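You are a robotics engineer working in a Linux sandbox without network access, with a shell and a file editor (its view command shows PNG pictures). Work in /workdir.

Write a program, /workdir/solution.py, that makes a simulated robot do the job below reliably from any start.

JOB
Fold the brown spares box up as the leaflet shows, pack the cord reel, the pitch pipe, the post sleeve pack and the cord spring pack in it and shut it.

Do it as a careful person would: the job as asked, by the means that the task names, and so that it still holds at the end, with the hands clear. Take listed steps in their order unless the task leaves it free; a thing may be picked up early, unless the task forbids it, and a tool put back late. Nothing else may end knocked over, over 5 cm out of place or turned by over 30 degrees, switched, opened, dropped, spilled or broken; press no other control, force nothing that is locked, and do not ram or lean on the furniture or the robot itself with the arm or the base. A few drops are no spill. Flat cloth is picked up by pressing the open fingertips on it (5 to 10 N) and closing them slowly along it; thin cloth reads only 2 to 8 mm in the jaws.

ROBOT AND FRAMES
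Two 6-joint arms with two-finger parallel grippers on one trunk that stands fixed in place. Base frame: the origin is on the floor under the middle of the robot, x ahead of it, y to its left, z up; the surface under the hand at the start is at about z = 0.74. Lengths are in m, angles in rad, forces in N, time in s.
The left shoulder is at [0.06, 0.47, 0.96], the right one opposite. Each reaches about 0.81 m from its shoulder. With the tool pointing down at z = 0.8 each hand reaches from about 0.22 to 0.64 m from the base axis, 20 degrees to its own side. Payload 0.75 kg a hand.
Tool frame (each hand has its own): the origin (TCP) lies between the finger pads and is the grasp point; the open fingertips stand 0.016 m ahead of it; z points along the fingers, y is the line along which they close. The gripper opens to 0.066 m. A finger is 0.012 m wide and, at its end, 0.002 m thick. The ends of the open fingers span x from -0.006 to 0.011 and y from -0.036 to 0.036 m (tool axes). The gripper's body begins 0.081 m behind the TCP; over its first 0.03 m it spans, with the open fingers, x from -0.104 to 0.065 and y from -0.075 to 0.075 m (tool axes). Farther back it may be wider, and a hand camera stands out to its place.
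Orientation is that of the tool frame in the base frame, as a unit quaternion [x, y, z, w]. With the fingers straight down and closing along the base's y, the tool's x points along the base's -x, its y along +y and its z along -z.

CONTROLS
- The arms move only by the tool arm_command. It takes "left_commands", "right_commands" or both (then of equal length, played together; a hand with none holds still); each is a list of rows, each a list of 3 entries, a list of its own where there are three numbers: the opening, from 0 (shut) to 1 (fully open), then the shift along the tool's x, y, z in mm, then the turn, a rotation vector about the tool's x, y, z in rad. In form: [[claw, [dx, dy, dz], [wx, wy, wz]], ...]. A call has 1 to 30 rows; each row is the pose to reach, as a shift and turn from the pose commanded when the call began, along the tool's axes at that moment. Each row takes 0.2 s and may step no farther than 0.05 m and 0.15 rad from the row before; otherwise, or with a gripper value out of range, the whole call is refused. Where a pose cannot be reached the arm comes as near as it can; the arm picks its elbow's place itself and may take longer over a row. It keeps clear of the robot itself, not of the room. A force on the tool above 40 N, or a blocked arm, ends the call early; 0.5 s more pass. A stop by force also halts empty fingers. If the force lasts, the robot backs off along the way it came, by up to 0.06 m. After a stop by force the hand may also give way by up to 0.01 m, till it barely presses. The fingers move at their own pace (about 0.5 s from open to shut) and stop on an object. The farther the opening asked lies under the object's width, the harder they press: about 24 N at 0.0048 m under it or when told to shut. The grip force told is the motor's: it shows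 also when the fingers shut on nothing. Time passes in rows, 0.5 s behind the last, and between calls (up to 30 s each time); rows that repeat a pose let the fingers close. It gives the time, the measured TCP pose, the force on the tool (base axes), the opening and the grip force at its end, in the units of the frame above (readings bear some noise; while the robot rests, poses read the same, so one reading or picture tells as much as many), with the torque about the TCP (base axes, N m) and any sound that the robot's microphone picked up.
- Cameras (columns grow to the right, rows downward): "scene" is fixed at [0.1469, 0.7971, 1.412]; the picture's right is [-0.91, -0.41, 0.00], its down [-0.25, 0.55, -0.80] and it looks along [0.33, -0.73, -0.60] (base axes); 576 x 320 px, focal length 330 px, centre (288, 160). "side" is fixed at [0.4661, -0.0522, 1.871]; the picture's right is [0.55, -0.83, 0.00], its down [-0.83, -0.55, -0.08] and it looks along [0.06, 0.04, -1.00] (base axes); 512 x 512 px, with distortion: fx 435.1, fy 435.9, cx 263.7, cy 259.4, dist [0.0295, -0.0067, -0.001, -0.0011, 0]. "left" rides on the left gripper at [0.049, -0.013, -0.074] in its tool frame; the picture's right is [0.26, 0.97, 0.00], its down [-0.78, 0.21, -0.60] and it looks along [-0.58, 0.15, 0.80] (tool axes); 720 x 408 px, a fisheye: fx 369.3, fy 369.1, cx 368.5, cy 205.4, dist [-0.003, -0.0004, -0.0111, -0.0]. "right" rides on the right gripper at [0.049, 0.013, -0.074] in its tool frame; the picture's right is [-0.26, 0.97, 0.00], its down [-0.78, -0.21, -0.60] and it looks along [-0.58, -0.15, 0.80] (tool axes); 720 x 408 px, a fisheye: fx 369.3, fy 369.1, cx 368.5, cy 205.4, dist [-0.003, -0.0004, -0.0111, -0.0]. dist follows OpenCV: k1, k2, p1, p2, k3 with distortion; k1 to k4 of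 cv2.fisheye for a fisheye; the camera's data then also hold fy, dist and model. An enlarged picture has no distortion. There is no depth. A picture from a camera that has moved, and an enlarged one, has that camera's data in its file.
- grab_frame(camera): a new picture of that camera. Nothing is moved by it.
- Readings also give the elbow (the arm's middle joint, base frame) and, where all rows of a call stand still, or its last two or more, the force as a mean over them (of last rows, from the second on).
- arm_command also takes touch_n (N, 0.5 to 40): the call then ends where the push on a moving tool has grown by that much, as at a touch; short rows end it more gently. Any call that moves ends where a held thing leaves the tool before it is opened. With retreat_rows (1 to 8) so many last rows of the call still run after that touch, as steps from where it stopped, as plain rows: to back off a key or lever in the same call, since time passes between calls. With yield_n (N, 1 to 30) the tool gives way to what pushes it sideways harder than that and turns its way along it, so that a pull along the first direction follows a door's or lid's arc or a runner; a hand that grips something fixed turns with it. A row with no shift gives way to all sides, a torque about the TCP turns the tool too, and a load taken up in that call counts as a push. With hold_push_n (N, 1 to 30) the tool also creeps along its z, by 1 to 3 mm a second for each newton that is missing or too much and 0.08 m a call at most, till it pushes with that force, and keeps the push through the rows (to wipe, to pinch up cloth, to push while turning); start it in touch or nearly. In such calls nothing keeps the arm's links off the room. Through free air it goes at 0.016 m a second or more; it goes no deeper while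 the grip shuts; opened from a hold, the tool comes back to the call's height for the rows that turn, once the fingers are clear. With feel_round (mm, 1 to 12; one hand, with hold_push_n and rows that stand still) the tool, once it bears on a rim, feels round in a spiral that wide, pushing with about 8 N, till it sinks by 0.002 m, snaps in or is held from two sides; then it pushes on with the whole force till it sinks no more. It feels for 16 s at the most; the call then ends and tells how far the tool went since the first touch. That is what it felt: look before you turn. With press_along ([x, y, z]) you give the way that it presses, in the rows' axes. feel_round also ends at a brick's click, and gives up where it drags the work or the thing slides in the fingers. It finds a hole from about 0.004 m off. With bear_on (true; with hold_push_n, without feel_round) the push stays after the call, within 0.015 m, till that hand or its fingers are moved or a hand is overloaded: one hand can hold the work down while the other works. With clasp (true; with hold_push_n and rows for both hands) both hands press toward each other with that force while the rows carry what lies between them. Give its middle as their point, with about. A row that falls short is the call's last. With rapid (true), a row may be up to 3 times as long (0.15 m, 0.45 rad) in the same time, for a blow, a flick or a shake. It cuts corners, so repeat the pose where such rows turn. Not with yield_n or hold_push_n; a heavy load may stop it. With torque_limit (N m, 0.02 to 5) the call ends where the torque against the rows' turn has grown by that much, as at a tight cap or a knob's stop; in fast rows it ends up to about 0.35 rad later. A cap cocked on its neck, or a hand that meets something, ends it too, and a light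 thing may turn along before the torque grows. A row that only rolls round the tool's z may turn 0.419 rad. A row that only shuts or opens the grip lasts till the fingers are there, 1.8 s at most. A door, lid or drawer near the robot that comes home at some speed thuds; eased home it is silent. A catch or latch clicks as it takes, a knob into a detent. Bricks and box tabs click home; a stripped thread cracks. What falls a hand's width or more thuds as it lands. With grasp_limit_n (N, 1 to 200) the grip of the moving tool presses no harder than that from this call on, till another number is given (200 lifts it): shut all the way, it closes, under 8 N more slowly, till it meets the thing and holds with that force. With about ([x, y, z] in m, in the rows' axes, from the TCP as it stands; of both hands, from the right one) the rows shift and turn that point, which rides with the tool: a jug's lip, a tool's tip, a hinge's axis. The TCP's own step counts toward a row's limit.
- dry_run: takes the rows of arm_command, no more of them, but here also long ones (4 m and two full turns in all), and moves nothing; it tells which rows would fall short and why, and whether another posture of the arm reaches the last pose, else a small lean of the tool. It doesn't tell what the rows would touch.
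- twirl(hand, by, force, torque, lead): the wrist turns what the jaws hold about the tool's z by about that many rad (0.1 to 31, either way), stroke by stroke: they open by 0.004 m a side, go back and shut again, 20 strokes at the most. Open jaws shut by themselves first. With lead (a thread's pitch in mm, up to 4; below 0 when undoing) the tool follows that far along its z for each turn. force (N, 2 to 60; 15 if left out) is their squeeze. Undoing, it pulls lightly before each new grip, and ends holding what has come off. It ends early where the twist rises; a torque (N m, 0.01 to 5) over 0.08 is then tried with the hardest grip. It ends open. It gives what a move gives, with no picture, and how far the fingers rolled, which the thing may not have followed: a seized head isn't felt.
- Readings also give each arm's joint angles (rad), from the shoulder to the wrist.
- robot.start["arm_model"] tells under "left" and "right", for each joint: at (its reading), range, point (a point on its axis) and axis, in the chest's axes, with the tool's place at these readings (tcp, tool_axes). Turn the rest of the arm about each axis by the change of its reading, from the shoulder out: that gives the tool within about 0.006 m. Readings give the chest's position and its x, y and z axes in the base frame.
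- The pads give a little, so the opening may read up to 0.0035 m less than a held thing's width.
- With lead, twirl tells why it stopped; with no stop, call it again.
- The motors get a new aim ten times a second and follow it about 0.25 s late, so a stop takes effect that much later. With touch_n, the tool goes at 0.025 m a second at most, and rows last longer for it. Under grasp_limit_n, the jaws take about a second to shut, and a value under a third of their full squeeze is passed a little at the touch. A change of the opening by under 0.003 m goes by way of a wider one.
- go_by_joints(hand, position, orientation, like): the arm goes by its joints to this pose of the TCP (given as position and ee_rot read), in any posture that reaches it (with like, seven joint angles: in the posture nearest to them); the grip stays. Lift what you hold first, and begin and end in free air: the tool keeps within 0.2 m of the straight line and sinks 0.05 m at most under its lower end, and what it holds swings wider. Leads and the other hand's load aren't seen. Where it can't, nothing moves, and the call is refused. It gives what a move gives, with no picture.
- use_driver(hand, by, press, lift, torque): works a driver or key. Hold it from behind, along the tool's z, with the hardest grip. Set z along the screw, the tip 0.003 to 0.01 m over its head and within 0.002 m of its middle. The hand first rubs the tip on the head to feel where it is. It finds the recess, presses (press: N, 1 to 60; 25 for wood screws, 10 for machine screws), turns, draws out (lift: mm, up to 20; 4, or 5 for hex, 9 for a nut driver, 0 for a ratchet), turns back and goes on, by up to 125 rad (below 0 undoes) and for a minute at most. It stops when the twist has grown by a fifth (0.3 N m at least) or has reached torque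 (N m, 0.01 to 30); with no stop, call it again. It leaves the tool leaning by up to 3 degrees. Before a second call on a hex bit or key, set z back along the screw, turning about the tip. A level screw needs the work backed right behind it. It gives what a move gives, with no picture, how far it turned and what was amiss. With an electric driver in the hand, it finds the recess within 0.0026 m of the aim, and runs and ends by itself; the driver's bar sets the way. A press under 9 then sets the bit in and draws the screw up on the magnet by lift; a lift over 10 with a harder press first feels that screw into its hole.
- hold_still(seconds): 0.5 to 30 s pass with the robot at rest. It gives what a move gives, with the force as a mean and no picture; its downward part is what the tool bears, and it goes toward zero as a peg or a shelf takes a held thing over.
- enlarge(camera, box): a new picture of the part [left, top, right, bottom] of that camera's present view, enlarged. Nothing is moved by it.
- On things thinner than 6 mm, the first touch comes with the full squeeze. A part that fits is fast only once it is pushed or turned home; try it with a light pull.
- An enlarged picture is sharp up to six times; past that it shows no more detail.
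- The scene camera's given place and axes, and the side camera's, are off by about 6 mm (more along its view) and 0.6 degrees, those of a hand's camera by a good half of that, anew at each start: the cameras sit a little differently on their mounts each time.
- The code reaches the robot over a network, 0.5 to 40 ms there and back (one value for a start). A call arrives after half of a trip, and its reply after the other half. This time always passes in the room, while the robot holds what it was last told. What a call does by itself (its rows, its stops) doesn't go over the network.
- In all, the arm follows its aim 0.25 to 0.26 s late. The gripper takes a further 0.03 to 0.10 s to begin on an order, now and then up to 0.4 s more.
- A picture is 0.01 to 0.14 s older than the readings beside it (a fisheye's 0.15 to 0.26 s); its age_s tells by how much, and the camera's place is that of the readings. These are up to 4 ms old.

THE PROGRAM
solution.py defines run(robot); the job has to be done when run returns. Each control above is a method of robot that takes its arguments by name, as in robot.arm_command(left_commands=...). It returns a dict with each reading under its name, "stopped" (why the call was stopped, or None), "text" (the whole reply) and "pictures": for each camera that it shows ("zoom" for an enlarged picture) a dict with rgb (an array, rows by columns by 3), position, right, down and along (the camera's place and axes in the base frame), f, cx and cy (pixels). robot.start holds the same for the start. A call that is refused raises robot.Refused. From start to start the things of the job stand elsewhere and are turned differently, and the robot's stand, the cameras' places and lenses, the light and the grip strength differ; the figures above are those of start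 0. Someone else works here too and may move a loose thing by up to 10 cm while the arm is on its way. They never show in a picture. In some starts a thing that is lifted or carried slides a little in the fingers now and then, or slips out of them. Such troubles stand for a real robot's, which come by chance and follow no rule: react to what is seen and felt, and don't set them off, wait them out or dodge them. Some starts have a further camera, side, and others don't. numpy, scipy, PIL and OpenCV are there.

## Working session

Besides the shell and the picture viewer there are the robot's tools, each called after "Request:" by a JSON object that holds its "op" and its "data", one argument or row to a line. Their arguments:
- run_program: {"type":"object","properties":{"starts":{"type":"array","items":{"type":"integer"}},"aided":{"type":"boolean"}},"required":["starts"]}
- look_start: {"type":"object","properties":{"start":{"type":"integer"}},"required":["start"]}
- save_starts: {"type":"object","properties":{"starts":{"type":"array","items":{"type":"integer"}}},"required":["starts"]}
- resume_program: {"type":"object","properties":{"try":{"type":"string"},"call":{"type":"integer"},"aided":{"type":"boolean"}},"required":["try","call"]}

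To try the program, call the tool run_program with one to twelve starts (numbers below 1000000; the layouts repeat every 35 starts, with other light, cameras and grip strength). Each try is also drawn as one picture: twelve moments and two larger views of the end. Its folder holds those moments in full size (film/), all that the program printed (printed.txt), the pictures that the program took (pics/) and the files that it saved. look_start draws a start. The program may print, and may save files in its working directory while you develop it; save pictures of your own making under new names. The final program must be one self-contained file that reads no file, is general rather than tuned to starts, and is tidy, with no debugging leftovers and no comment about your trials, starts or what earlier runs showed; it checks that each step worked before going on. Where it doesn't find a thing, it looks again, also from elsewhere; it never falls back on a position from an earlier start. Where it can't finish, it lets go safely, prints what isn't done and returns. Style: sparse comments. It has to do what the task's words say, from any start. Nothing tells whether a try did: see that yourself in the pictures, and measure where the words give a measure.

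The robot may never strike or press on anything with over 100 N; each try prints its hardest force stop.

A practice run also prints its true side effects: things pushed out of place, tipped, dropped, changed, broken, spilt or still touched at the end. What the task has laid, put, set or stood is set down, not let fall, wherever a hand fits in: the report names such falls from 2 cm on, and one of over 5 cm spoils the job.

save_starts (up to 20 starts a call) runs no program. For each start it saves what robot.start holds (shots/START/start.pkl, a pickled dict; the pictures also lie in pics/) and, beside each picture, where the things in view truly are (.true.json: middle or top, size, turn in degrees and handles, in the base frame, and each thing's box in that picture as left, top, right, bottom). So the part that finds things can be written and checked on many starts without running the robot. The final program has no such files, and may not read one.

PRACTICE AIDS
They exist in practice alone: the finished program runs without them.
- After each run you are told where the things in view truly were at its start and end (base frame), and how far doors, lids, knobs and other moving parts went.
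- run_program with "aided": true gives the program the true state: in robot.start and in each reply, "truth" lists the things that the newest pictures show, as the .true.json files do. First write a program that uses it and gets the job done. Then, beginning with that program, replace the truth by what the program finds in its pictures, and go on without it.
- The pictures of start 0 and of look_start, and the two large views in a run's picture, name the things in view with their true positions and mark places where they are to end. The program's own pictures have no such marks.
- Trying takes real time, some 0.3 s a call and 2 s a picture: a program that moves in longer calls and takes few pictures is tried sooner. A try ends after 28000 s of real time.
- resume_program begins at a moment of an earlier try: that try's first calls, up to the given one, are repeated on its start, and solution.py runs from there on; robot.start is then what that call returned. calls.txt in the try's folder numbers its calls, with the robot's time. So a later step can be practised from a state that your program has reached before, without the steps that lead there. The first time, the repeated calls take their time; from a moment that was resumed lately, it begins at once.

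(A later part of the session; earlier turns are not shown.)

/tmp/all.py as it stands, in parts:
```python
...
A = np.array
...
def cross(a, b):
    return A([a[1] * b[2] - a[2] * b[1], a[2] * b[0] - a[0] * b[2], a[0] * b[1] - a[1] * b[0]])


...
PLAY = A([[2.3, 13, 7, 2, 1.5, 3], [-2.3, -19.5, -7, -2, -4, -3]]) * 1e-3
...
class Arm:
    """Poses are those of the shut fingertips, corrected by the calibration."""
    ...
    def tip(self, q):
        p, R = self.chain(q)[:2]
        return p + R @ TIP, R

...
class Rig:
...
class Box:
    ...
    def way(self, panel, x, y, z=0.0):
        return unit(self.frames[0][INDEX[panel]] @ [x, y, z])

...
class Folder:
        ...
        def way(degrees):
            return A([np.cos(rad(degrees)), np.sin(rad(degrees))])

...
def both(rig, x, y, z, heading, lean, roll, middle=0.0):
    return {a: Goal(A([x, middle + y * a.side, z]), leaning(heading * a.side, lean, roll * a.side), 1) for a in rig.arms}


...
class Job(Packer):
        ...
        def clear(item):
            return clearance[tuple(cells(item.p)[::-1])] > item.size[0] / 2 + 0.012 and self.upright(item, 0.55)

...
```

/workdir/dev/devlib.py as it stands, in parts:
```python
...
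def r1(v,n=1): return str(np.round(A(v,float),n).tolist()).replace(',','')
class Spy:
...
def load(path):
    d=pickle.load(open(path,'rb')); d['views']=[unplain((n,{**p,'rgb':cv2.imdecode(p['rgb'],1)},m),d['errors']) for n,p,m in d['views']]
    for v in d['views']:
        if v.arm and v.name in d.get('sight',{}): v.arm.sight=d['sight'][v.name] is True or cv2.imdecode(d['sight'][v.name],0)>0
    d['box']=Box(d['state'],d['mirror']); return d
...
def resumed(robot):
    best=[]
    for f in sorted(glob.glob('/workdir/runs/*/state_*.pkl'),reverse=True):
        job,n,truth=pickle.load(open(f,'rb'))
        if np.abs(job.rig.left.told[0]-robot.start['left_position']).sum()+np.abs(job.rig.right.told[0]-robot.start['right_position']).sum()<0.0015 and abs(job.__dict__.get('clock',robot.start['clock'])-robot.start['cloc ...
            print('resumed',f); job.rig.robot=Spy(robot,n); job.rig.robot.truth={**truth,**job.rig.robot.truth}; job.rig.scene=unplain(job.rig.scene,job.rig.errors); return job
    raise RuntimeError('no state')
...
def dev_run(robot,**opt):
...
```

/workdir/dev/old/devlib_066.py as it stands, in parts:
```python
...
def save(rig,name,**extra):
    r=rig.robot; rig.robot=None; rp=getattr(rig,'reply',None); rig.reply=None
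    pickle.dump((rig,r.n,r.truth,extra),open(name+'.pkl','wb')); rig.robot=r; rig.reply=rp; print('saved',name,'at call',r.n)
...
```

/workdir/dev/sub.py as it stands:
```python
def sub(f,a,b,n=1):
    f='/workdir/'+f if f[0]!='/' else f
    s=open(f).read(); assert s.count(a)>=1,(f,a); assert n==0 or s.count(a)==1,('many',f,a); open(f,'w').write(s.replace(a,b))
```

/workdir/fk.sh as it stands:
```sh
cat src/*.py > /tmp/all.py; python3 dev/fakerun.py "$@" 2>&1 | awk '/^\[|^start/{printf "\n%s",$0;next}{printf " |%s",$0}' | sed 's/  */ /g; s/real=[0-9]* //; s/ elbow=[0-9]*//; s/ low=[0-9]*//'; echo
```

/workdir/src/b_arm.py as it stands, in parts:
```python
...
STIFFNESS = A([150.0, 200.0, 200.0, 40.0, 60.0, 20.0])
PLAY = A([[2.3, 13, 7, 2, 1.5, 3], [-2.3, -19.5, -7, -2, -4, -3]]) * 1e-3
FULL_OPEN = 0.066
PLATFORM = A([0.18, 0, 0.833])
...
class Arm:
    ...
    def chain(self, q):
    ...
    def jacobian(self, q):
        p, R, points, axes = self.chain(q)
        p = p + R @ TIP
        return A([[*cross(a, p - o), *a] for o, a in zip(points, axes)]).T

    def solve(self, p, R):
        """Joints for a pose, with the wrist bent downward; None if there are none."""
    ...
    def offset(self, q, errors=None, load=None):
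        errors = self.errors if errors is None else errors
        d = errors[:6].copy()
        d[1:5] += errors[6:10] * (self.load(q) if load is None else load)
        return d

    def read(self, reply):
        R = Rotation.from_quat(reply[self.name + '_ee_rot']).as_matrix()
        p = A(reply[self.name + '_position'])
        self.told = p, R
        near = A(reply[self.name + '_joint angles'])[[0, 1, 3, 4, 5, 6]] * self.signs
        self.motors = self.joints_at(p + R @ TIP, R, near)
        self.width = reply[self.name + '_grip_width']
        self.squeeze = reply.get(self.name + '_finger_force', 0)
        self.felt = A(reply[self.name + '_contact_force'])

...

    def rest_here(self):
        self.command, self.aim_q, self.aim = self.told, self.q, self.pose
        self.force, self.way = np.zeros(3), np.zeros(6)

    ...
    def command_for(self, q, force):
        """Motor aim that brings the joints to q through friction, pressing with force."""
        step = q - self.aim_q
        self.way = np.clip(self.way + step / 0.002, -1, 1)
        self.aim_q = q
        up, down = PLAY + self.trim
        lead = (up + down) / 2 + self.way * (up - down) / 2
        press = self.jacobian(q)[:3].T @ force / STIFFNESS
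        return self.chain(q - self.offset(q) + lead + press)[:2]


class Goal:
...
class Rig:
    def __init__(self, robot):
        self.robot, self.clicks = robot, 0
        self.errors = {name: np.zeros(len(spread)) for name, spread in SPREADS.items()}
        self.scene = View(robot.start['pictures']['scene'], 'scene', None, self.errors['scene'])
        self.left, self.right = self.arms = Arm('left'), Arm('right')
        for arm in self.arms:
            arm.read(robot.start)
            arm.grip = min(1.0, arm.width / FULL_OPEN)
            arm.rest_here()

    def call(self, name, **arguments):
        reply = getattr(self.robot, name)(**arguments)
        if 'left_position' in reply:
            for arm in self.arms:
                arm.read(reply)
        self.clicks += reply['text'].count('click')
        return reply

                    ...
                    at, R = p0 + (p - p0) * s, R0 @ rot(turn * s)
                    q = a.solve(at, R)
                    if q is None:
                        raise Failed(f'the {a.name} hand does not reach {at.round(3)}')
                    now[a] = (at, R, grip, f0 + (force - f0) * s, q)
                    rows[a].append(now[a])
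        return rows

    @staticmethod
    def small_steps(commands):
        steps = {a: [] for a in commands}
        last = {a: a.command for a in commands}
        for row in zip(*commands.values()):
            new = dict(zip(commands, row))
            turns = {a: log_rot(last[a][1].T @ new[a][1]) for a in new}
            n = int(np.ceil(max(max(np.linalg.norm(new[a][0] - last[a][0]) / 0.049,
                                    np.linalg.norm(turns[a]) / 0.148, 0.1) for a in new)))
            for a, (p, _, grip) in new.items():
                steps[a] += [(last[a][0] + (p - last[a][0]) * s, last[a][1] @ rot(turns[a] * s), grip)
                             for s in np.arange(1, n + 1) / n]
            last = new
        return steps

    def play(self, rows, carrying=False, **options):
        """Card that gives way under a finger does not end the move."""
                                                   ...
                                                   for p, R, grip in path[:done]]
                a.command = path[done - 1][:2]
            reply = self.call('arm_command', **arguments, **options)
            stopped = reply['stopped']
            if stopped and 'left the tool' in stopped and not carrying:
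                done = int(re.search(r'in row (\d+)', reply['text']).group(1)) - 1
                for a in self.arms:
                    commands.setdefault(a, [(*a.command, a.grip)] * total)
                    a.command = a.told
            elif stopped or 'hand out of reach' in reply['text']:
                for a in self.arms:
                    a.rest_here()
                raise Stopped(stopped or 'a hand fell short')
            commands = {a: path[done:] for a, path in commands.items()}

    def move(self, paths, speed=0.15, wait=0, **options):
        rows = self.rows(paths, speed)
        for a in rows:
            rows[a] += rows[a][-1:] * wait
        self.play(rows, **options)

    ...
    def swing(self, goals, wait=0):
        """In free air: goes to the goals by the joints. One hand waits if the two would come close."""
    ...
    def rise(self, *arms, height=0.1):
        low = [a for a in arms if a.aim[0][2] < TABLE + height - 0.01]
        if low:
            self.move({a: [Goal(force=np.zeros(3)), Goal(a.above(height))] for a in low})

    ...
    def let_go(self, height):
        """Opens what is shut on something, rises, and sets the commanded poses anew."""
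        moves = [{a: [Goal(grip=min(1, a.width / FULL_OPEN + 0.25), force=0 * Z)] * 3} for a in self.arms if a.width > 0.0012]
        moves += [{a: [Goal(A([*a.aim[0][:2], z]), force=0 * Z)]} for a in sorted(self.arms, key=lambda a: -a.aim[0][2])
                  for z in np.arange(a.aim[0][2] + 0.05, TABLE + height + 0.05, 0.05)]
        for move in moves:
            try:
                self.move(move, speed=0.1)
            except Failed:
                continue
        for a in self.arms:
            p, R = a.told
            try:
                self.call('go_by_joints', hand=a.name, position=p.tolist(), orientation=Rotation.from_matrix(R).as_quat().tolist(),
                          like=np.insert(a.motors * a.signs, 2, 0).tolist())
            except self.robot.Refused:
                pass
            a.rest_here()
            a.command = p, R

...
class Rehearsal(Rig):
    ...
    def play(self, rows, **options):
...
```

```bash
cd /workdir; cut -c1-150 runs/069_start5/log.txt | sed 's/\.0\b//g; s/^ *//' | grep -v "^left\|^right\|^scene" | head -120
```

```text
[31] cal n=3310 med=0.17 [0.416 0.121 3.291] err [-3.3 1.6 0.3]
[31] t=36 real=68 setting the post sleeve pack aside
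[36] post sleeve pack seen [0.315 -0.303] err [-2 0.5 1] tilt 0
[43] width 40.5 
[46] width 40.5 
[47] width 40.5 
[50] t=70 real=99 setting the cord spring pack aside
[54] cord spring pack seen [0.386 -0.304] err [-2 1.5 0] tilt 0
[61] width 35 
[63] width 35 
[64] width 35 
[67] t=89 real=117 moving the box into reach
[74] near: misfit 0.001 shift [0.5 -0.4 0.1] 128
[75] pressed: p [1 -19 3] err [0.8 1.1 -0.9] F [-2 -1 13] w 0 N 18 
[75] pressed: p [-3 241 3] err [-3.2 1.5 -0.8] F [-6 4 18] w 0 N 18 
[76] dragged: p [-13 69 3] err [2.5 -2.1 -1.1] F [-4 -12 11] w 0 N 17 
[76] dragged: p [-51 328 4] err [-3.1 -0.5 -0.3] F [9 -6 2] w 0 N 18 
[81] t=105 fit [414.1 42.1 184.1] err [-2.9 2.1 0.4]  n=574/580 mis=0.001
[100] cal n=1935 med=0.17 [0.415 0.042 3.21] err [-2.1 1.9 0.1]
[100] t=128 real=177 moving the box into reach
[107] near: misfit 0.001 shift [1.1 -0.2 -0.1] 127
[108] pressed: p [-1 -20 4] err [-0.9 -0.5 -0.2] F [-3 -5 16] w 0 N 18 
[108] pressed: p [-3 241 3] err [-2.6 1.2 -1.1] F [-0 1 11] w 0 N 18 
[109] dragged: p [-11 -2 4] err [4.2 -2.8 0.2] F [-3 -13 11] w 0 N 18 
[109] dragged: p [-32 261 3] err [-3.3 0.4 -0.8] F [9 -6 3] w 0 N 18 
[114] t=147 fit [404.8 24.7 181.8] err [-1.2 2.7 0.1]  n=574/579 mis=0.001
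[114] t=147 real=203 lifting the far side
[121] near: misfit 0.001 shift [1.3 -1.2 -0.1] 128
[122] down: p [128 108 5] err [-0.8 -1.2 -1] F [-14 9 8] w 45.4 N 0 
[123] edge: p [119 110 5] err [-2.7 0.9 -0.8] F [19 -6 -3] w 47.2 N 3 
[124] level: p [119 110 3] err [-3.3 1.4 -0.3] F [12 -4 -0] w 46.1 N 1 
[125] shut: p [119 110 2] err [-3.5 1.1 -1] F [-15 9 7] w 44.4 N 22 
[127] rolled: p [116 110 14] err [-2.2 1.3 -1.5] F [10 -4 -9] w 44.4 N 22 
[135] t=174 fit [404.4 24.6 180.8] err [-1.6 2.6 0.3] FS=10 n=560/567 mis=0.001
[135] t=174 real=243 moving the box into reach
[142] near: misfit 0.001 shift [0.3 0.3 -0] 120
[143] pressed: p [-2 -24 4] err [-2.1 -3.5 -0] F [-8 -10 16] w 0 N 18 
[143] pressed: p [0 241 3] err [0.2 0.8 -1.1] F [-1 1 12] w 0 N 18 
[144] dragged: p [15 -39 4] err [0.8 -3.8 0.3] F [5 8 2] w 0 N 18 
[144] dragged: p [23 225 3] err [1.1 0.8 -1] F [-9 7 9] w 0 N 18 
[149] t=190 fit [419.7 36.6 181.7] err [-1.3 2.6 0]  n=552/561 mis=0.002
[149] t=190 real=267 lifting the near side
[156] near: misfit 0.001 shift [-0 1.9 -0.1] 163
[157] down: p [-129 110 3] err [-0 1 -0.9] F [-0 4 8] w 45.4 N 0 
[158] edge: p [-119 110 4] err [2.4 0.9 0] F [-9 8 3] w 46.3 N 2 
[159] level: p [-119 109 0] err [2.9 0.5 -0.6] F [-5 7 5] w 45.6 N 0 
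[160] shut: p [-119 110 0] err [3.3 0.5 -0.9] F [9 -8 -3] w 44.5 N 22 
[162] rolled: p [-118 109 12] err [1.4 0.2 -1.6] F [-7 7 3] w 44.5 N 22 
[170] t=220 fit [420.9 35.7 181.9] err [-1.1 2.7 -0.2] NS=11 n=556/559 mis=0.001
[170] t=220 real=313 folding the far side up
[177] near: misfit 0.001 shift [1.6 4.9 -0.1] 119
[179] 50: p [95 -56 39] err [-0.5 -1.3 1.6] F [18 7 -2] w 65.9 N 1 
[181] top: p [26 -55 24] err [-1.7 -0.5 -0.7] F [5 2 16] w 65.9 N 1 
[187] t=249 fit [419.9 37 182.8] err [-1.1 3 -0.2] FS=90(92) FFE=-36(-35) FBE=-38(-38) n=601/615 mis=0.002
[187] t=249 real=360 folding the near side up
[194] near: misfit 0.001 shift [-0.8 3.4 0.1] 91
[196] 50: p [-98 25 34] err [-2.8 -0.4 -2.6] F [-11 7 -2] w 65.9 N 0 
[198] top: p [-28 24 21] err [-0.3 -0.9 -2.3] F [-8 6 13] w 65.9 N 0 
[204] t=279 fit [421.3 37.5 182.7] err [-1.7 2.5 0.2] NS=100(92) NFE=-40(-39) NBE=-38(-39) n=617/652 mis=0.003
TRUTH used for ['near_side']
[204] t=279 real=407 folding the far front ear in
[211] near: misfit 0.003 shift [-0.3 2.1 -0.4] 57
[213] 105: p [22 -77 10] err [0.7 -0.6 -0.8] F [-7 -6 3] w 65.8 N 0 
[214] back: p [76 -146 9] err [-3.2 -0.3 -1.5] F [-8 -4 2] w 49.8 N 0 
[216] pinch: p [87 -47 7] err [0.1 0.6 -3.7] F [-4 -3 3] w 24.1 N 0 
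[222] t=310 fit [421.5 38.6 183] err [-1.5 2.6 0.1] FFE=-3(89) n=603/637 mis=0.009
TRUTH used for ['far_front_ear']
[222] t=310 real=454 folding the near front ear in
[230] near: misfit 0.002 shift [-2.2 0.3 -0.1] 30
[232] 105: p [-21 -78 9] err [0.3 -1.6 -1.6] F [-6 -6 3] w 65.9 N 0 
[233] back: p [-78 -145 10] err [1.2 0.4 -0.3] F [5 4 -5] w 50 N 0 
[235] pinch: p [-86 -48 8] err [0.9 -0.8 -2.2] F [-2 -5 3] w 24.4 N 0 
[242] t=351 fit [421.4 37.6 183] err [-1.6 2.6 0.1] NFE=110(89) n=585/627 mis=0.002
TRUTH used for ['near_front_ear']
[242] t=351 real=500 rolling the front wall over
[249] near: misfit 0.024 shift [-0.6 -0.2 0.1] 52
[252] under: p [55 -187 5] err [0.1 -0.8 -3.4] F [-6 -4 4] w 0 N 16 
[254] 17: p [57 -92 82] err [2.5 -1.6 -0.5] F [-6 -6 4] w 39.8 N 0 
[255] 72: p [58 -66 53] err [3.2 1 4.8] F [-5 -5 8] w 60.8 N 2 
[256] 96: p [57 -67 33] err [1.7 -2.7 -3] F [-4 -4 6] w 57.1 N 1 
[257] 120: p [53 -65 22] err [-1.6 0.5 -2.2] F [-6 -5 6] w 48.9 N 2 
>> 258 stopped in row 3 (left hand): the held thing left the tool; the commanded pose is now the measured one
[259] 140: p [54 -70 18] err [-1.2 -0.7 1.7] F [-4 -3 4] w 39.3 N 2 
>> 260 stopped in row 2 (left hand): the held thing left the tool; the commanded pose is now the measured one
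[261] 155: p [54 -75 13] err [-0.5 -1.1 1.7] F [-6 -7 5] w 28.6 N 1 
[263] squeezed: p [54 -82 13] err [-1 0.9 1.6] F [4 5 -5] w 12 N 19 
[264] more: p [54 -82 13] err [-0.8 0.6 1.6] F [3 4 -3] w 11.8 N 18 
[265] more: p [54 -83 13] err [-0.7 0.3 1.9] F [2 4 -6] w 11.3 N 18 
[266] more: p [54 -84 13] err [-0.5 -0.4 1.6] F [3 2 -5] w 9.9 N 14 
[267] rocked: p [55 -85 12] err [0.1 -1.6 1.1] F [-7 -8 8] w 9 N 21 
[268] open: p [53 -86 9] err [-1.5 -3.1 -4.4] F [1 -1 -2] w 23.9 N 0 
[274] t=399 fit [428.7 40.5 182.2] err [-1.3 2.5 0.1] FRONT=89(90) WT=93(77) IW=93(102) n=617/710 mis=0.002
TRUTH used for ['wall_top', 'inner_wall']
[274] t=399 real=558 pressing the tabs home
[280] near: misfit 0.004 shift [0.1 0.8 -0] 110
>> 281 heard: click, click
[281] press 6: p [-4 -82 54] err [-4.5 -1.4 0.1] F [-1 1 18] w 39.1 N 0 
[286] t=412 fit [428.9 40 182.1] err [-1.1 3 0] WT=77(89) IW=102(90) n=597/689 mis=0.003
TRUTH used for ['wall_top', 'inner_wall']
[286] t=412 real=575 folding the far back ear in
[295] near: misfit 0.004 shift [1.9 -1.2 0.1] 57
[297] 105: p [26 76 14] err [4.5 0 1.9] F [-8 6 3] w 65.7 N 0 
[298] back: p [77 145 15] err [-2.2 -0.5 3.5] F [-11 4 3] w 49.7 N 0 
[300] pinch: p [87 47 15] err [0.6 -0.3 3.2] F [-9 5 3] w 23.7 N 0 
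[307] t=456 fit [428.4 40.6 182.2] err [-0.6 2.6 -0.3] FBE=-27(91) NFE=84(90) n=606/681 mis=0.016
TRUTH used for ['far_back_ear']
[307] t=456 real=621 folding the near back ear in
[316] near: misfit 0.005 shift [0.3 1 0.1] 47
[318] 105: p [-22 79 8] err [-0.9 2.6 -3.8] F [-7 7 4] w 65.9 N 0 
[319] back: p [-78 144 15] err [1.3 -1.6 3] F [5 -4 -4] w 49.8 N 0 
[321] pinch: p [-86 49 9] err [0.5 1.3 -3.2] F [-3 5 3] w 24.2 N 0 
[328] t=501 fit [429.5 39.8 182.1] err [-0.5 2.8 -0.4] NFE=84(90) NBE=98(89) n=596/686 mis=0.003
TRUTH used for ['near_back_ear']
[328] t=501 real=666 raising the back wall
halted t=501 real=666
```

```bash
cd /workdir; cut -c1-150 runs/070_start5/log.txt | sed 's/\.0\b//g; s/^ *//' | head -64; cut -c1-170 runs/062_start5/log.txt | sed 's/\.0\b//g; s/^ *//' | tail -32
```

```text
resumed /workdir/runs/069_start5/state_0328.pkl
[328] t=501 real=446 raising the back wall
[334] near: misfit 0.003 shift [0.1 0.3 0.3] 20
[335] side taken: p [98 -35 31] err [1.1 1.2 1.9] F [-1 -1 0] w 2 N 23 
[339] tipped: p [80 -38 80] err [-1.1 -2.2 -1] F [8 6 -4] w 2 N 23 
[341] under: p [57 308 100] err [-1 0.7 -2.1] F [-1 2 -7] w 0 N 16 
[344] steep: p [59 63 231] err [1 2.4 2.4] F [-6 5 0] w 0 N 16 
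[345] rest: p [56 324 142] err [-1.9 -1.5 -0] F [-1 -1 -4] w 0 N 16 
[346] low: p [58 146 21] err [0.4 -0.3 1.8] F [-8 5 4] w 0 N 16 
[349] holder: p [96 -38 29] err [-0.1 -2.3 0.7] F [-3 -3 13] w 2 N 23 
[349] up: p [55 83 44] err [-2.6 -7.3 1.1] F [-5 9 1] w 0 N 16 
[350] rest: p [57 279 271] err [-1.1 2.9 -0.3] F [-2 -0 -5] w 0 N 16 
[357] t=559 fit [429 43.6 181.3] err [-2 2.6 -0] BW=44 lid=24(24) flap=-7(1) FFE=84(90) NFE=84(90) n=459/503 mis=0.008
TRUTH used for ['flap']
[357] t=559 real=512 moving the box into reach
[363] near: misfit 0.002 shift [2 0.8 -0.2] 8
[364] side taken: p [98 -36 32] err [1.4 -0.1 3.6] F [7 4 -1] w 2 N 23 
[373] t=579 fit [366.9 -16.2 168.8] err [-2.1 1.8 0.2] FFE=83(90) NFE=84(90) n=371/405 mis=0.004
[373] t=579 real=535 folding the far wing in
[379] near: misfit 0.002 shift [2 1.7 -0.3] 9
[380] side taken: p [98 -35 31] err [1.9 1 2.3] F [4 1 -0] w 2 N 23 
[383] before: p [124 174 154] err [-0.8 1.8 1.6] F [1 -1 2] w 65.9 N 0 
[384] pinched: p [124 174 152] err [-1.2 1.7 -0.1] F [4 -1 4] w 2 N 23 
[387] bent: p [61 164 160] err [-0.1 3.3 2.7] F [3 -3 -1] w 2.2 N 23 
[390] free: p [90 137 235] err [-0.1 0.1 0.2] F [-0 1 -4] w 33 N 0 
[398] t=623 fit [369 -16.7 168.1] err [-2 0.3 0.2] WT=94(89) BW=42 lid=20(23) flap=2(1) FFE=83(90) FWG=90(91) NFE=83(90) n=453/498 mis=0.004
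[398] t=623 real=585 folding the near wing in
[404] near: misfit 0.002 shift [1.1 -0.8 -0.2] 3
[405] side taken: p [93 -39 23] err [-3.4 -2.7 -5.8] F [14 8 0] w 2 N 23 
[408] before: p [-125 184 148] err [0.2 -0.4 2.7] F [-1 1 3] w 65.9 N 0 
[409] pinched: p [-125 184 146] err [0.3 -0.3 0.9] F [-1 0 2] w 2 N 23 
[412] bent: p [-65 175 153] err [-4 1.6 1.3] F [1 -2 1] w 2.7 N 22 
[415] free: p [-91 160 232] err [-1.4 1.9 0.4] F [-0 0 -5] w 33 N 0 
[423] t=669 fit [363.3 -13.9 167.8] err [-2.7 0.1 0.8] WT=94(89) BW=40 lid=22(23) flap=1(2) FFE=83(90) NFE=83(90) NW=98(90) n=439/508 mis=0.005
TRUTH used for ['near_wing', 'far_front_ear']
[423] t=669 real=638 folding the flap in
[429] near: misfit 0.002 shift [-0.1 0 -0] 1
[430] side taken: p [94 -38 25] err [-2.4 -1.8 -3.5] F [13 7 1] w 2 N 23 
[433] before: p [-42 210 195] err [-2.4 0.8 2.6] F [-0 -1 4] w 65.9 N 0 
[434] pinched: p [-42 210 192] err [-2.1 0.9 0.2] F [-2 1 2] w 2 N 23 
[436] bent: p [-39 248 129] err [0.5 -2.8 1] F [-0 4 1] w 2.2 N 23 
[439] free: p [-61 172 221] err [-1.8 1.5 0.9] F [0 8 -3] w 33 N 0 
[447] t=710 fit [359.7 -12.9 167.5] err [-1.3 1.1 0.9] WT=94(89) BW=31 lid=22(22) flap=63(60) NFE=83(90) n=417/526 mis=0.006
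[447] t=710 real=688 moving the box into reach
[453] near: misfit 0.003 shift [0.3 -0 0] 1
[454] side taken: p [95 -35 28] err [-1.7 1.4 -0.8] F [-11 -6 1] w 2 N 23 
[463] t=734 fit [387.9 1 269.7] err [-1.1 3 -0.3] WT=94(89) NFE=81(90) n=559/666 mis=0.004
TRUTH used for ['near_front_ear']
[463] t=734 real=715 packing the cord reel
[467] cord reel seen [0.526 0.248] err [178 -130 0] tilt 0
[467] FAILED: the cord reel has moved
[472] t=746 real=724 packing the cord reel
[476] cord reel seen [0.483 0.154] err [135 -224 0] tilt 0
[476] FAILED: the cord reel has moved
[481] t=755 real=731 packing the cord reel
[485] cord reel seen [0.389 0.127] err [41 -251 0] tilt 0
[485] FAILED: the cord reel has moved
[490] t=765 real=741 packing the cord reel
[494] cord reel seen [0.384 0.027] err [36 -351 0] tilt 0
[494] FAILED: the cord reel has moved
[499] t=774 real=749 packing the pitch pipe
[499] FAILED: no hand takes the pitch pipe to the box
[504] t=779 real=753 packing the pitch pipe
[504] FAILED: no hand takes the pitch pipe to the box
above: p [ -0.4 -46.9 145.3] err [-0.4 -0.3 -0.3] F [11.  9. -0.] w 37 N 0 [390]  | RS=90.2 LS=90.2 RBE=90 LBE=90.2 WT=92.9 IW=86.3 BW=90.5 LID=61.8 FL=61.3 RW=91
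caught: p [ -0.9 -63.3 110.5] err [-0.9  1.   7.3] F [1. 2. 4.] w 37.1 N 0 [393]  | LS=90.2 RBE=89.9 LBE=89.9 FW=89.5 WT=92.9 IW=86.3 BW=90.4 LID=65.5 FL=63.2 RW=91 L
backed: p [ 2.2 90.  45.4] err [ 2.2  3.  -1.2] F [-4.  5.  3.] w 0 N 18 [395]  | LS=90.2 RBE=90 LBE=90 FW=89.5 WT=92.9 IW=86.3 BW=90.5 LID=65.7 FL=63.2 RW=91 L
70 85: p [  0.7 -54.6 104.9] err [0.7 1.5 7.6] F [ -7. -10.   2.] w 37.5 N 2 [397]  | LS=90.2 RBE=89.7 LBE=89.7 FW=89.5 WT=92.9 IW=86.3 BW=90.1 LID=66.8 FL=82.6 RW=91
70 106: p [  0.7 -49.2 103.7] err [0.7 1.6 8.4] F [ -6. -10.   2.] w 37.8 N 2 [399]  | LS=90.2 RBE=89.7 LBE=89.7 FW=89.5 WT=92.9 IW=86.3 BW=90.2 LID=66.4 FL=100.7 RW=91
75 108: p [  0.1 -50.9  87.6] err [0.1 2.5 4.4] F [9. 4. 0.] w 37.9 N 2 [401]  | LS=90.2 RBE=89.7 LBE=89.7 FW=89.5 WT=92.9 IW=86.3 BW=90.1 LID=72.7 FL=110.1 RW=91 LW=
80.5 104: p [  0. -54.  74.] err [0.  2.8 4. ] F [ 8.  4. -2.] w 38.1 N 2 [403]  | LS=90.2 RBE=89.7 LBE=89.7 FW=89.5 WT=92.9 IW=86.3 BW=90.2 LID=78.2 FL=109.5 RW=91 L
deep: p [ -1.4 -56.2  71.5] err [-1.4  0.6  1.5] F [ 5.  0. -0.] w 38.6 N 4 [408]  | LS=90.2 RBE=90 LBE=90 FW=89.5 WT=92.9 IW=86.3 BW=90.4 LID=79 FL=105.4 RW=91
stop: p [ 2.1 86.9 45.6] err [ 2.1 -0.1 -0.9] F [-3.  5.  2.] w 0 N 18 [409]  | LS=90.2 RBE=90 LBE=90 FW=89.5 WT=92.9 IW=86.3 BW=90.4 LID=79 FL=105.4 RW=91 LW
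eased: p [ -3.4 -62.7  66.7] err [-3.4 -1.7 -4. ] F [ 7.  7. -1.] w 37.2 N 1 [412]  | LS=90.2 RBE=89.5 LBE=89.5 FW=89.5 WT=92.9 IW=86.3 BW=88.9 LID=83.3 FL=93.9 RW=91
stop: p [ 1.8 86.9 45.4] err [ 1.8 -0.1 -1.1] F [-2.  1.  1.] w 0 N 18 [413]  | LS=90.2 RBE=89.5 LBE=89.5 FW=89.5 WT=92.9 IW=86.3 BW=88.9 LID=83.3 FL=93.9 RW=91 LW=
turned: p [ -1.  -65.1  67.6] err [-1.  -1.3 -2.5] F [-8. -9.  2.] w 36.8 N 0 [416]  | LS=90.2 RBE=89.4 LBE=89.4 FW=89.5 WT=92.9 IW=86.3 BW=87.1 LID=87.3 FL=90.7 RW=90.
pressed: p [ -0.8 -64.1  51.4] err [-0.8 -2.3 -3.1] F [-3. -5.  5.] w 36.5 N 0 [421]  | LS=90.2 RBE=89.5 LBE=89.5 FW=89.5 WT=92.9 IW=86.3 BW=87.6 LID=94.7 FL=85.1 LW=89
free: p [  0.6 -58.8  78.4] err [0.6 0.8 0.2] F [ 0. -1. -4.] w 37 N 0 [424]  | LS=90.2 RBE=89.5 LBE=89.5 FW=89.5 WT=92.9 IW=86.3 BW=87.7 LID=94.7 FL=85.1 LW=89.6 | b
watch  {'hands': 85, 'plat': 95, '-foot': -470, 'body z': 32, 'elbow': 99, 'q4': 53}
saved b at call 425
end: p [-104.1 -330.1  190.1] err [1.  0.2 0.1] F [6. 3. 0.] w 37 N 0 [429]  | RS=90.2 RBE=89.5 LBE=89.5 FW=89.5 WT=92.9 IW=86.3 BW=87.7 LID=94.7 FL=85.1 RW=90.4 | bo
later: p [-106.  -331.6  190.3] err [-0.9 -1.3  0.3] F [ 3.  2. -1.] w 37 N 0 [432]  | RS=90.2 RBE=89.5 LBE=89.5 FW=89.5 WT=92.9 IW=86.3 BW=87.7 LID=94.7 FL=85.1 RW=9
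```

```bash
cd /workdir; cat > solution.py <<'E'
import sys; sys.path.insert(0,'/workdir/dev')
import devlib
from devlib import *
POSES=[(0.30,0.44,1.04,0,-5,15),(0.27,0.20,1.04,10,0,15),(0.415,0.17,1.0,-90,-5,15),(0.33,0.16,0.88,0,0,0),(0.45,0.20,0.86,-100,30,-25),(0.56,0.42,0.86,0,15,0),
 (0.32,0.42,0.86,0,0,0),(0.45,0.16,0.86,-30,0,100),(0.35,0.18,0.88,-90,45,0),(0.45,0.35,0.95,0,0,-60),(0.52,0.2,0.87,-50,20,0),(0.30,0.25,0.86,-40,10,20)]
def run(robot):
    devlib.PLAY[:]=0
    rig=Rig(Spy(robot)); D=[]
    def rec(kind,prev):
        for a in rig.arms: D.append(np.r_[kind,a.side,a.aim_q,a.aim_q-prev[a],a.motors-a.aim_q,a.load(a.motors)+[7,3.5,0,0],a.felt])
    def tour(name):
        D.clear()
        for pose in POSES:
            prev={a:a.aim_q for a in rig.arms}; rig.swing(both(rig,*pose)); rec(0,prev)
            for d in 0.05,-0.1,0.1:
                prev={a:a.aim_q for a in rig.arms}; s=A([1,1,-1,1,1,1])*d
                rig.play({a:[(*a.tip(q),1,np.zeros(3),q) for q in np.linspace(a.aim_q,a.aim_q+s,6)[1:]] for a in rig.arms}); rec(1,prev)
        np.save(name,A(D))
    b=[a.told[0] for a in rig.arms]; rig.let_go(0.0); print('sync',[r1((a.told[0]-p)*1000) for a,p in zip(rig.arms,b)],rig.robot.clock)
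    tour('fr.npy')
    rig.swing(both(rig,0.42,0.1,0.82,-60,0,0))
    try: rig.move({rig.left:[Goal(rig.left.aim[0]-Z*0.1,grip=0)],rig.right:[Goal(rig.right.aim[0]+Z*0.05)]},speed=0.03,touch_n=12)
    except Failed as f: print(f)
    b=[a.told[0] for a in rig.arms]; rig.call('hold_still',seconds=1); print('after',[r1((a.told[0]-p)*1000) for a,p in zip(rig.arms,b)])
    rig.rise(*rig.arms)
    tour('fr2.npy')
E
```

```text
(no output)
```

Request:
{"op": "run_program", "data": {
  "starts": [5,19],
  "aided": true
}}

```text
start 5: the program ran to its end; ended at 215 s after 108 calls; force stops 0; side effects: none; picture: runs/073_start5/film.png
truly, at the start (base frame, m): brown spares box middle [0.419, 0.119, 0.741], turned -172.0 degrees; cord reel middle [0.348, 0.378, 0.751], turned 176.0 degrees; brown spares box inside top [0.419, 0.117, 0.743], turned -172.0 degrees; pitch pipe middle [0.539, 0.362, 0.749], turned -23.0 degrees; post sleeve pack middle [0.317, -0.304, 0.75], turned -81.0 degrees; cord spring pack middle [0.388, -0.306, 0.749], turned -107.0 degrees; brown spares box right lid wing middle [0.34, -0.117, 0.741], turned to 0.0 degrees (shut 90.0, open 0.0); brown spares box right back ear middle [0.314, -0.009, 0.741], turned to 0.0 degrees (shut 90.0, open 0.0); brown spares box lid middle [0.45, -0.098, 0.741], turned to 0.0 degrees (shut 90.0, open 0.0); brown spares box back wall middle [0.435, 0.008, 0.741], turned to -0.0 degrees (shut 90.0, open 0.0); brown spares box front wall middle [0.403, 0.23, 0.741], turned to -0.0 degrees (shut 90.0, open 0.0); brown spares box wall top middle [0.398, 0.259, 0.741], turned to -0.0 degrees (shut 90.0, open 0.0); brown spares box right front ear middle [0.282, 0.213, 0.741], turned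 to -0.0 degrees (shut 90.0, open 0.0); brown spares box inner wall middle [0.394, 0.287, 0.741], turned to -0.0 degrees (shut 90.0, open 0.0); brown spares box lid flap middle [0.465, -0.199, 0.741], turned to 0.0 degrees (shut 90.0, open 0.0); brown spares box right side middle [0.298, 0.102, 0.741], turned to 0.0 degrees (shut 90.0, open 0.0)
truly, at the end (base frame, m): brown spares box middle [0.419, 0.118, 0.741], turned -172.0 degrees; cord reel middle [0.348, 0.378, 0.751], turned 176.0 degrees; brown spares box inside top [0.419, 0.117, 0.743], turned -172.0 degrees; pitch pipe middle [0.539, 0.362, 0.749], turned -23.0 degrees; post sleeve pack middle [0.317, -0.304, 0.75], turned -81.0 degrees; cord spring pack middle [0.388, -0.306, 0.749], turned -107.0 degrees; brown spares box right front ear middle [0.282, 0.212, 0.742], turned to -0.0 degrees (shut 90.0, open 0.0); brown spares box inner wall middle [0.395, 0.286, 0.741], turned to 0.0 degrees (shut 90.0, open 0.0); brown spares box wall top middle [0.399, 0.258, 0.741], turned to 0.0 degrees (shut 90.0, open 0.0); brown spares box front wall middle [0.403, 0.23, 0.741], turned to -0.0 degrees (shut 90.0, open 0.0); brown spares box right lid wing middle [0.34, -0.118, 0.742], turned to -0.0 degrees (shut 90.0, open 0.0); brown spares box right side middle [0.298, 0.101, 0.742], turned to 0.0 degrees (shut 90.0, open 0.0); brown spares box lid flap middle [0.465, -0.2, 0.741], turned to 0.0 degrees (shut 90.0, open 0.0); brown spares box left front ear middle [0.524, 0.247, 0.742], turned to -0.0 degrees (shut 90.0, open 0.0); brown spares box lid middle [0.451, -0.099, 0.742], turned to -0.0 degrees (shut 90.0, open 0.0); brown spares box right back ear middle [0.314, -0.01, 0.742], turned to 0.0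 degrees (shut 90.0, open 0.0)
truly, parts that move: brown spares box right lid wing turns from 90 (shut) to 0 (open) degrees: 0 at the start, 0 to 0 on the way, -0 at the end; brown spares box right back ear turns from 90 (shut) to 0 (open) degrees: 0 at the start, 0 to 0 on the way, 0 at the end; brown spares box lid turns from 90 (shut) to 0 (open) degrees: 0 at the start, 0 to 0 on the way, -0 at the end; brown spares box back wall turns from 90 (shut) to 0 (open) degrees: -0 at the start, -0 to -0 on the way, 0 at the end; brown spares box front wall turns from 90 (shut) to 0 (open) degrees: -0 at the start, -0 to -0 on the way, -0 at the end; brown spares box wall top turns from 90 (shut) to 0 (open) degrees: -0 at the start, -0 to -0 on the way, 0 at the end; brown spares box right front ear turns from 90 (shut) to 0 (open) degrees: -0 at the start, -0 to -0 on the way, -0 at the end; brown spares box inner wall turns from 90 (shut) to 0 (open) degrees: -0 at the start, -0 to -0 on the way, 0 at the end
sync ['[-0.2 -0.1 -1.2]', '[-0.3 -0.3 -2.4]'] 3.9
   >> 56 stopped in row 15 (left hand): the force on the tool changed by as much as was asked; the commanded pose now lies on the row's line, as far along as the tool got
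stopped in row 15 (left hand): the force on the tool changed by as much as was asked; the commanded pose now lies on the row's line, as far along as the tool got
after ['[0.0 -0.1 0.1]', '[-0.2 -0.1 -0.3]']

start 19: the program ran to its end; ended at 218 s after 108 calls; force stops 0; side effects: none; picture: runs/073_start19/film.png
truly, at the start (base frame, m): brown spares box middle [0.422, 0.036, 0.741], turned 177.0 degrees; cord reel middle [0.337, 0.32, 0.751], turned -6.0 degrees; brown spares box inside top [0.422, 0.034, 0.743], turned 177.0 degrees; pitch pipe middle [0.657, 0.275, 0.749], turned -112.0 degrees; post sleeve pack middle [0.707, -0.446, 0.75], turned -6.0 degrees; cord spring pack middle [0.345, -0.378, 0.749], turned 140.0 degrees; brown spares box right lid wing middle [0.3, -0.181, 0.741], turned to 0.0 degrees (shut 90.0, open 0.0); brown spares box right back ear middle [0.295, -0.07, 0.741], turned to 0.0 degrees (shut 90.0, open 0.0); brown spares box back wall middle [0.417, -0.076, 0.741], turned to -0.0 degrees (shut 90.0, open 0.0); brown spares box lid middle [0.412, -0.183, 0.741], turned to 0.0 degrees (shut 90.0, open 0.0); brown spares box right side middle [0.3, 0.042, 0.741], turned to 0.0 degrees (shut 90.0, open 0.0); brown spares box lid flap middle [0.407, -0.285, 0.741], turned to 0.0 degrees (shut 90.0, open 0.0); brown spares box left lid wing middle [0.523, -0.192, 0.741], turned to 0.0 degrees (shut 90.0, open 0.0); brown spares box left back ear middle [0.539, -0.081, 0.741], turned to 0.0 degrees (shut 90.0, open 0.0); brown spares box right front ear middle [0.305, 0.154, 0.741], turned to -0.0 degrees (shut 90.0, open 0.0); brown spares box front wall middle [0.427, 0.148, 0.741], turned to -0.0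 degrees (shut 90.0, open 0.0)
truly, at the end (base frame, m): brown spares box middle [0.422, 0.035, 0.742], turned 177.0 degrees; cord reel middle [0.337, 0.32, 0.751], turned -6.0 degrees; brown spares box inside top [0.422, 0.034, 0.743], turned 177.0 degrees; pitch pipe middle [0.657, 0.275, 0.749], turned -112.0 degrees; post sleeve pack middle [0.707, -0.446, 0.75], turned -6.0 degrees; cord spring pack middle [0.345, -0.378, 0.749], turned 140.0 degrees; brown spares box right lid wing middle [0.3, -0.182, 0.741], turned to -0.0 degrees (shut 90.0, open 0.0); brown spares box right front ear middle [0.306, 0.153, 0.742], turned to 0.0 degrees (shut 90.0, open 0.0); brown spares box lid flap middle [0.407, -0.286, 0.741], turned to 0.0 degrees (shut 90.0, open 0.0); brown spares box inner wall middle [0.43, 0.205, 0.742], turned to -0.0 degrees (shut 90.0, open 0.0); brown spares box lid middle [0.412, -0.184, 0.741], turned to 0.0 degrees (shut 90.0, open 0.0); brown spares box wall top middle [0.429, 0.176, 0.742], turned to -0.0 degrees (shut 90.0, open 0.0); brown spares box right back ear middle [0.295, -0.071, 0.742], turned to 0.0 degrees (shut 90.0, open 0.0); brown spares box front wall middle [0.428, 0.148, 0.742], turned to 0.0 degrees (shut 90.0, open 0.0); brown spares box back wall middle [0.417, -0.077, 0.742], turned to -0.0 degrees (shut 90.0, open 0.0); brown spares box right side middle [0.3, 0.041, 0.742], turned to 0.0 degrees (shut 90.0, open 0.0)
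truly, parts that move: brown spares box right lid wing turns from 90 (shut) to 0 (open) degrees: 0 at the start, 0 to 0 on the way, -0 at the end; brown spares box right back ear turns from 90 (shut) to 0 (open) degrees: 0 at the start, 0 to 0 on the way, 0 at the end; brown spares box back wall turns from 90 (shut) to 0 (open) degrees: -0 at the start, -0 to -0 on the way, -0 at the end; brown spares box lid turns from 90 (shut) to 0 (open) degrees: 0 at the start, 0 to 0 on the way, 0 at the end; brown spares box right side turns from 90 (shut) to 0 (open) degrees: 0 at the start, 0 to 0 on the way, 0 at the end; brown spares box lid flap turns from 90 (shut) to 0 (open) degrees: 0 at the start, 0 to 0 on the way, 0 at the end; brown spares box left lid wing turns from 90 (shut) to 0 (open) degrees: 0 at the start, 0 to 0 on the way, 0 at the end; brown spares box left back ear turns from 90 (shut) to 0 (open) degrees: 0 at the start, 0 to 0 on the way, 0 at the end
sync ['[-0.1 0.1 -3.0]', '[0.1 0.2 -1.7]'] 4.0
   >> 56 stopped in row 16 (left hand): the force on the tool changed by as much as was asked; the commanded pose now lies on the row's line, as far along as the tool got
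stopped in row 16 (left hand): the force on the tool changed by as much as was asked; the commanded pose now lies on the row's line, as far along as the tool got
after ['[0.0 0.1 0.1]', '[-0.1 -0.2 -0.2]']
```

```bash
cd /workdir; cat > /tmp/t11.py <<'E'
import sys; sys.path.insert(0,'/workdir/dev')
from devlib import *
np.set_printoptions(precision=2,suppress=True,linewidth=220)
rows=[]; n=0; names=[]
for f in sorted(glob.glob('runs/073*/fr*.npy'))+sorted(glob.glob('runs/072*/fr.npy')):
    D=np.load(f)
    for side in 1,-1:
        arm=Arm('left' if side>0 else 'right'); names.append((f[5:],side))
        for r in D[D[:,1]==side]:
            q=r[2:8]; p=arm.tip(q)[0]-[0.42,0.1*side,0.8]; G=np.eye(6); G[:3,3:]=A([cross(e,p) for e in np.eye(3)]).T
            M=np.linalg.inv(arm.jacobian(q))@G
            if '073' in f and 'fr.npy' in f: M*=0
            for j in range(6):
                if abs(r[8+j])>0.09: rows.append((n,j,r[0],np.sign(r[8+j]),r[20+j-1] if 1<=j<=4 else 0,r[14+j]*1000,*M[j],q[j]))
        n+=1
R=A(rows); N=n; a,j,kind,s,L,Y=R[:,:6].T; a=a.astype(int); j=j.astype(int)
cols=[R[:,6+k]*(a==i) for i in range(N) for k in range(6)]
for k in range(6): cols+=[-s*(j==k),(j==k)*L,-s*(j==k)*np.abs(L)*(k==1),1.0*(j==k)]
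Xm=A(cols).T
c=np.linalg.solve(Xm.T@Xm+1e-3*np.eye(Xm.shape[1]),Xm.T@Y); r=Y-Xm@c
print('sd',A([r[j==k].std() for k in range(6)])); print(c[6*N:].reshape(6,4).T)
for i in range(10): print(names[i],c[6*i:6*i+6].round(1),A([r[(a==i)&(j==k)].mean() for k in range(6)]).round(1),A([r[(a==i)&(j==k)].std() for k in range(6)]).round(1))
E
python3 /tmp/t11.py
```

```text
sd [2.17 2.52 3.52 2.97 3.34 4.02]
[[ 2.97 10.52  9.12  3.42  5.53  3.72]
 [ 0.    2.24  1.56 11.66  2.02  0.  ]
 [ 0.    1.06  0.    0.    0.    0.  ]
 [ 0.67  3.27  0.3  -0.08 -0.33  0.86]]
('073_start19/fr.npy', 1) [0. 0. 0. 0. 0. 0.] [ 0.2 -0.6  0.3  0.9  0.3  0.1] [1.8 1.7 2.1 2.  3.  3.4]
('073_start19/fr.npy', -1) [0. 0. 0. 0. 0. 0.] [-0.7 -0.3  0.4 -0.1 -0.5  0.1] [1.9 2.5 3.3 3.  3.1 3.9]
('073_start19/fr2.npy', 1) [  3.5  -2.8  12.3 -17.6 -15.1   1. ] [ 0.  -0.   0.2 -0.1 -0.6 -0.3] [1.9 1.9 2.8 2.6 2.8 3.6]
('073_start19/fr2.npy', -1) [  2.8   2.4  10.1  15.3 -15.3   1.6] [ 0.  -0.  -0.1  0.3  0.  -0.3] [1.8 1.6 2.6 2.5 3.6 3.9]
('073_start5/fr.npy', 1) [0. 0. 0. 0. 0. 0.] [ 0.8 -0.2  0.4 -0.   0.6  0.4] [2.4 2.6 3.9 4.  3.7 4.6]
('073_start5/fr.npy', -1) [0. 0. 0. 0. 0. 0.] [-0.4 -0.  -0.5 -1.6  0.8  0.1] [2.3 2.6 4.3 2.8 2.5 3.6]
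('073_start5/fr2.npy', 1) [  3.8  -2.9  11.8 -15.4 -16.4  -0.5] [-0.  -0.1  0.  -0.1 -0.2 -0.5] [2.2 2.9 4.7 2.8 3.5 3.7]
('073_start5/fr2.npy', -1) [  2.3   3.    9.5  19.3 -13.9  -0.3] [-0.   0.3 -0.6  0.1 -0.7  0. ] [2.3 2.2 3.1 2.5 3.  4.4]
('072_start0/fr.npy', 1) [  3.1  -4.1  10.8 -19.3 -13.4   0.4] [ 0.  -0.1  0.1 -0.3 -0.5 -0.1] [1.8 2.5 3.3 2.9 3.  3.7]
('072_start0/fr.npy', -1) [  4.4   1.8   9.4   8.9 -19.2   0.4] [-0.   0.1 -0.   0.2 -0.6  0.3] [2.1 3.  3.7 3.4 3.3 4. ]
```

```bash
cd /workdir; cat > /tmp/e.py <<'E'
import sys; sys.path.insert(0,'/workdir/dev')
from sub import sub
f='src/b_arm.py'
sub(f,"PLAY = A([[2.3, 13, 7, 2, 1.5, 3], [-2.3, -19.5, -7, -2, -4, -3]]) * 1e-3\n","")
sub(f,"""    def read(self, reply):""","""    @staticmethod
    def slack(load):
        \"\"\"How far the joints sag behind their aim, and how far friction holds them back either way.\"\"\"
        sag = np.r_[0, load * [2.24, 1.56, 11.7, 2.0] + [19.0, 5.8, 0, 0], 0]
        return sag * 1e-3, A([2.8, 17.3 + load[0], 8.6, 3.2, 5.2, 3.0]) * 1e-3

    def read(self, reply):""")
sub(f,"""        self.told = p, R
""","")
sub(f,"""    def rest_here(self):
        self.command, self.aim_q, self.aim = self.told, self.q, self.pose
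""","""    def holding_pose(self):
        \"\"\"The command that keeps the arm where it is; the robot goes on from it after a stop.\"\"\"
        return self.chain(self.motors - 0.9 * self.slack(self.load(self.motors))[0])[:2]

    def rest_here(self):
        self.command, self.aim_q, self.aim = self.holding_pose(), self.q, self.pose
""")
sub(f,"""        up, down = PLAY + self.trim
        lead = (up + down) / 2 + self.way * (up - down) / 2
""","""        load = self.load(q)
        (sag, play), (up, down) = self.slack(load), self.trim
        lead = (up + down) / 2 - sag + self.way * ((up - down) / 2 + play)
""")
sub(f,"return self.chain(q - self.offset(q) + lead + press)[:2]","return self.chain(q - self.offset(q, load=load) + lead + press)[:2]")
sub(f,"a.command = a.told","a.command = a.holding_pose()")
sub(f,"""                continue
        for a in self.arms:
            p, R = a.told
""","""                continue
        self.reset_commands()

    def reset_commands(self):
        \"\"\"Rows count from the last command, which is only known for sure after a move by the joints.\"\"\"
        for a in self.arms:
            p, R = a.holding_pose()
""")
sub(f,"""            arm.rest_here()

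    def call""","""        self.reset_commands()

    def call""")
sub('dev/devlib.py',"np.abs(job.rig.left.told[0]-robot.start['left_position']).sum()+np.abs(job.rig.right.told[0]-robot.start['right_position']).sum()<0.0015",
 "sum(np.abs(a.chain(a.motors)[0]-robot.start[a.name+'_position']).sum() for a in job.rig.arms)<0.002")
E
python3 /tmp/e.py; grep -n "told" src/*.py dev/devlib.py; sed -n '/def let_go/,/def look(/p' src/b_arm.py; ./fk.sh 0 | cut -c1-150 | tail -3
cat > solution.py <<'E'
import sys; sys.path.insert(0,'/workdir/dev')
from devlib import *
def run(robot): dev_run(robot, trust=False, pics=False, notes=True)
E
```

```text
    def let_go(self, height):
        """Opens what is shut on something, rises, and sets the commanded poses anew."""
        moves = [{a: [Goal(grip=min(1, a.width / FULL_OPEN + 0.25), force=0 * Z)] * 3} for a in self.arms if a.width > 0.0012]
        moves += [{a: [Goal(A([*a.aim[0][:2], z]), force=0 * Z)]} for a in sorted(self.arms, key=lambda a: -a.aim[0][2])
                  for z in np.arange(a.aim[0][2] + 0.05, TABLE + height + 0.05, 0.05)]
        for move in moves:
            try:
                self.move(move, speed=0.1)
            except Failed:
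                continue
        self.reset_commands()

    def reset_commands(self):
        """Rows count from the last command, which is only known for sure after a move by the joints."""
        for a in self.arms:
            p, R = a.holding_pose()
            try:
                self.call('go_by_joints', hand=a.name, position=p.tolist(), orientation=Rotation.from_matrix(R).as_quat().tolist(),
                          like=np.insert(a.motors * a.signs, 2, 0).tolist())
            except self.robot.Refused:
                pass
            a.rest_here()
            a.command = p, R

    def look(self, arm):
[316] t=660 moving the box into reach | handsS=92 plat=66 -foot=-508 q4=33 box=51 hands=141
[325] t=678 shutting the lid | handsS=42 plat=57 -foot=-475 q4=52 box=48 hands=85
[352] t=727 END
```

```bash
cd /workdir; cat > /tmp/e.py <<'E'
import sys; sys.path.insert(0,'/workdir/dev')
from sub import sub
f='src/b_arm.py'
sub(f,"""            except self.robot.Refused:
                pass
""","""            except self.robot.Refused:
                continue
""")
sub(f,"""            arm.grip = min(1.0, arm.width / FULL_OPEN)
""","""            arm.grip = min(1.0, arm.width / FULL_OPEN)
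            arm.rest_here()
""")
E
python3 /tmp/e.py; cat src/*.py > /tmp/all.py
```

```text
(no output)
```

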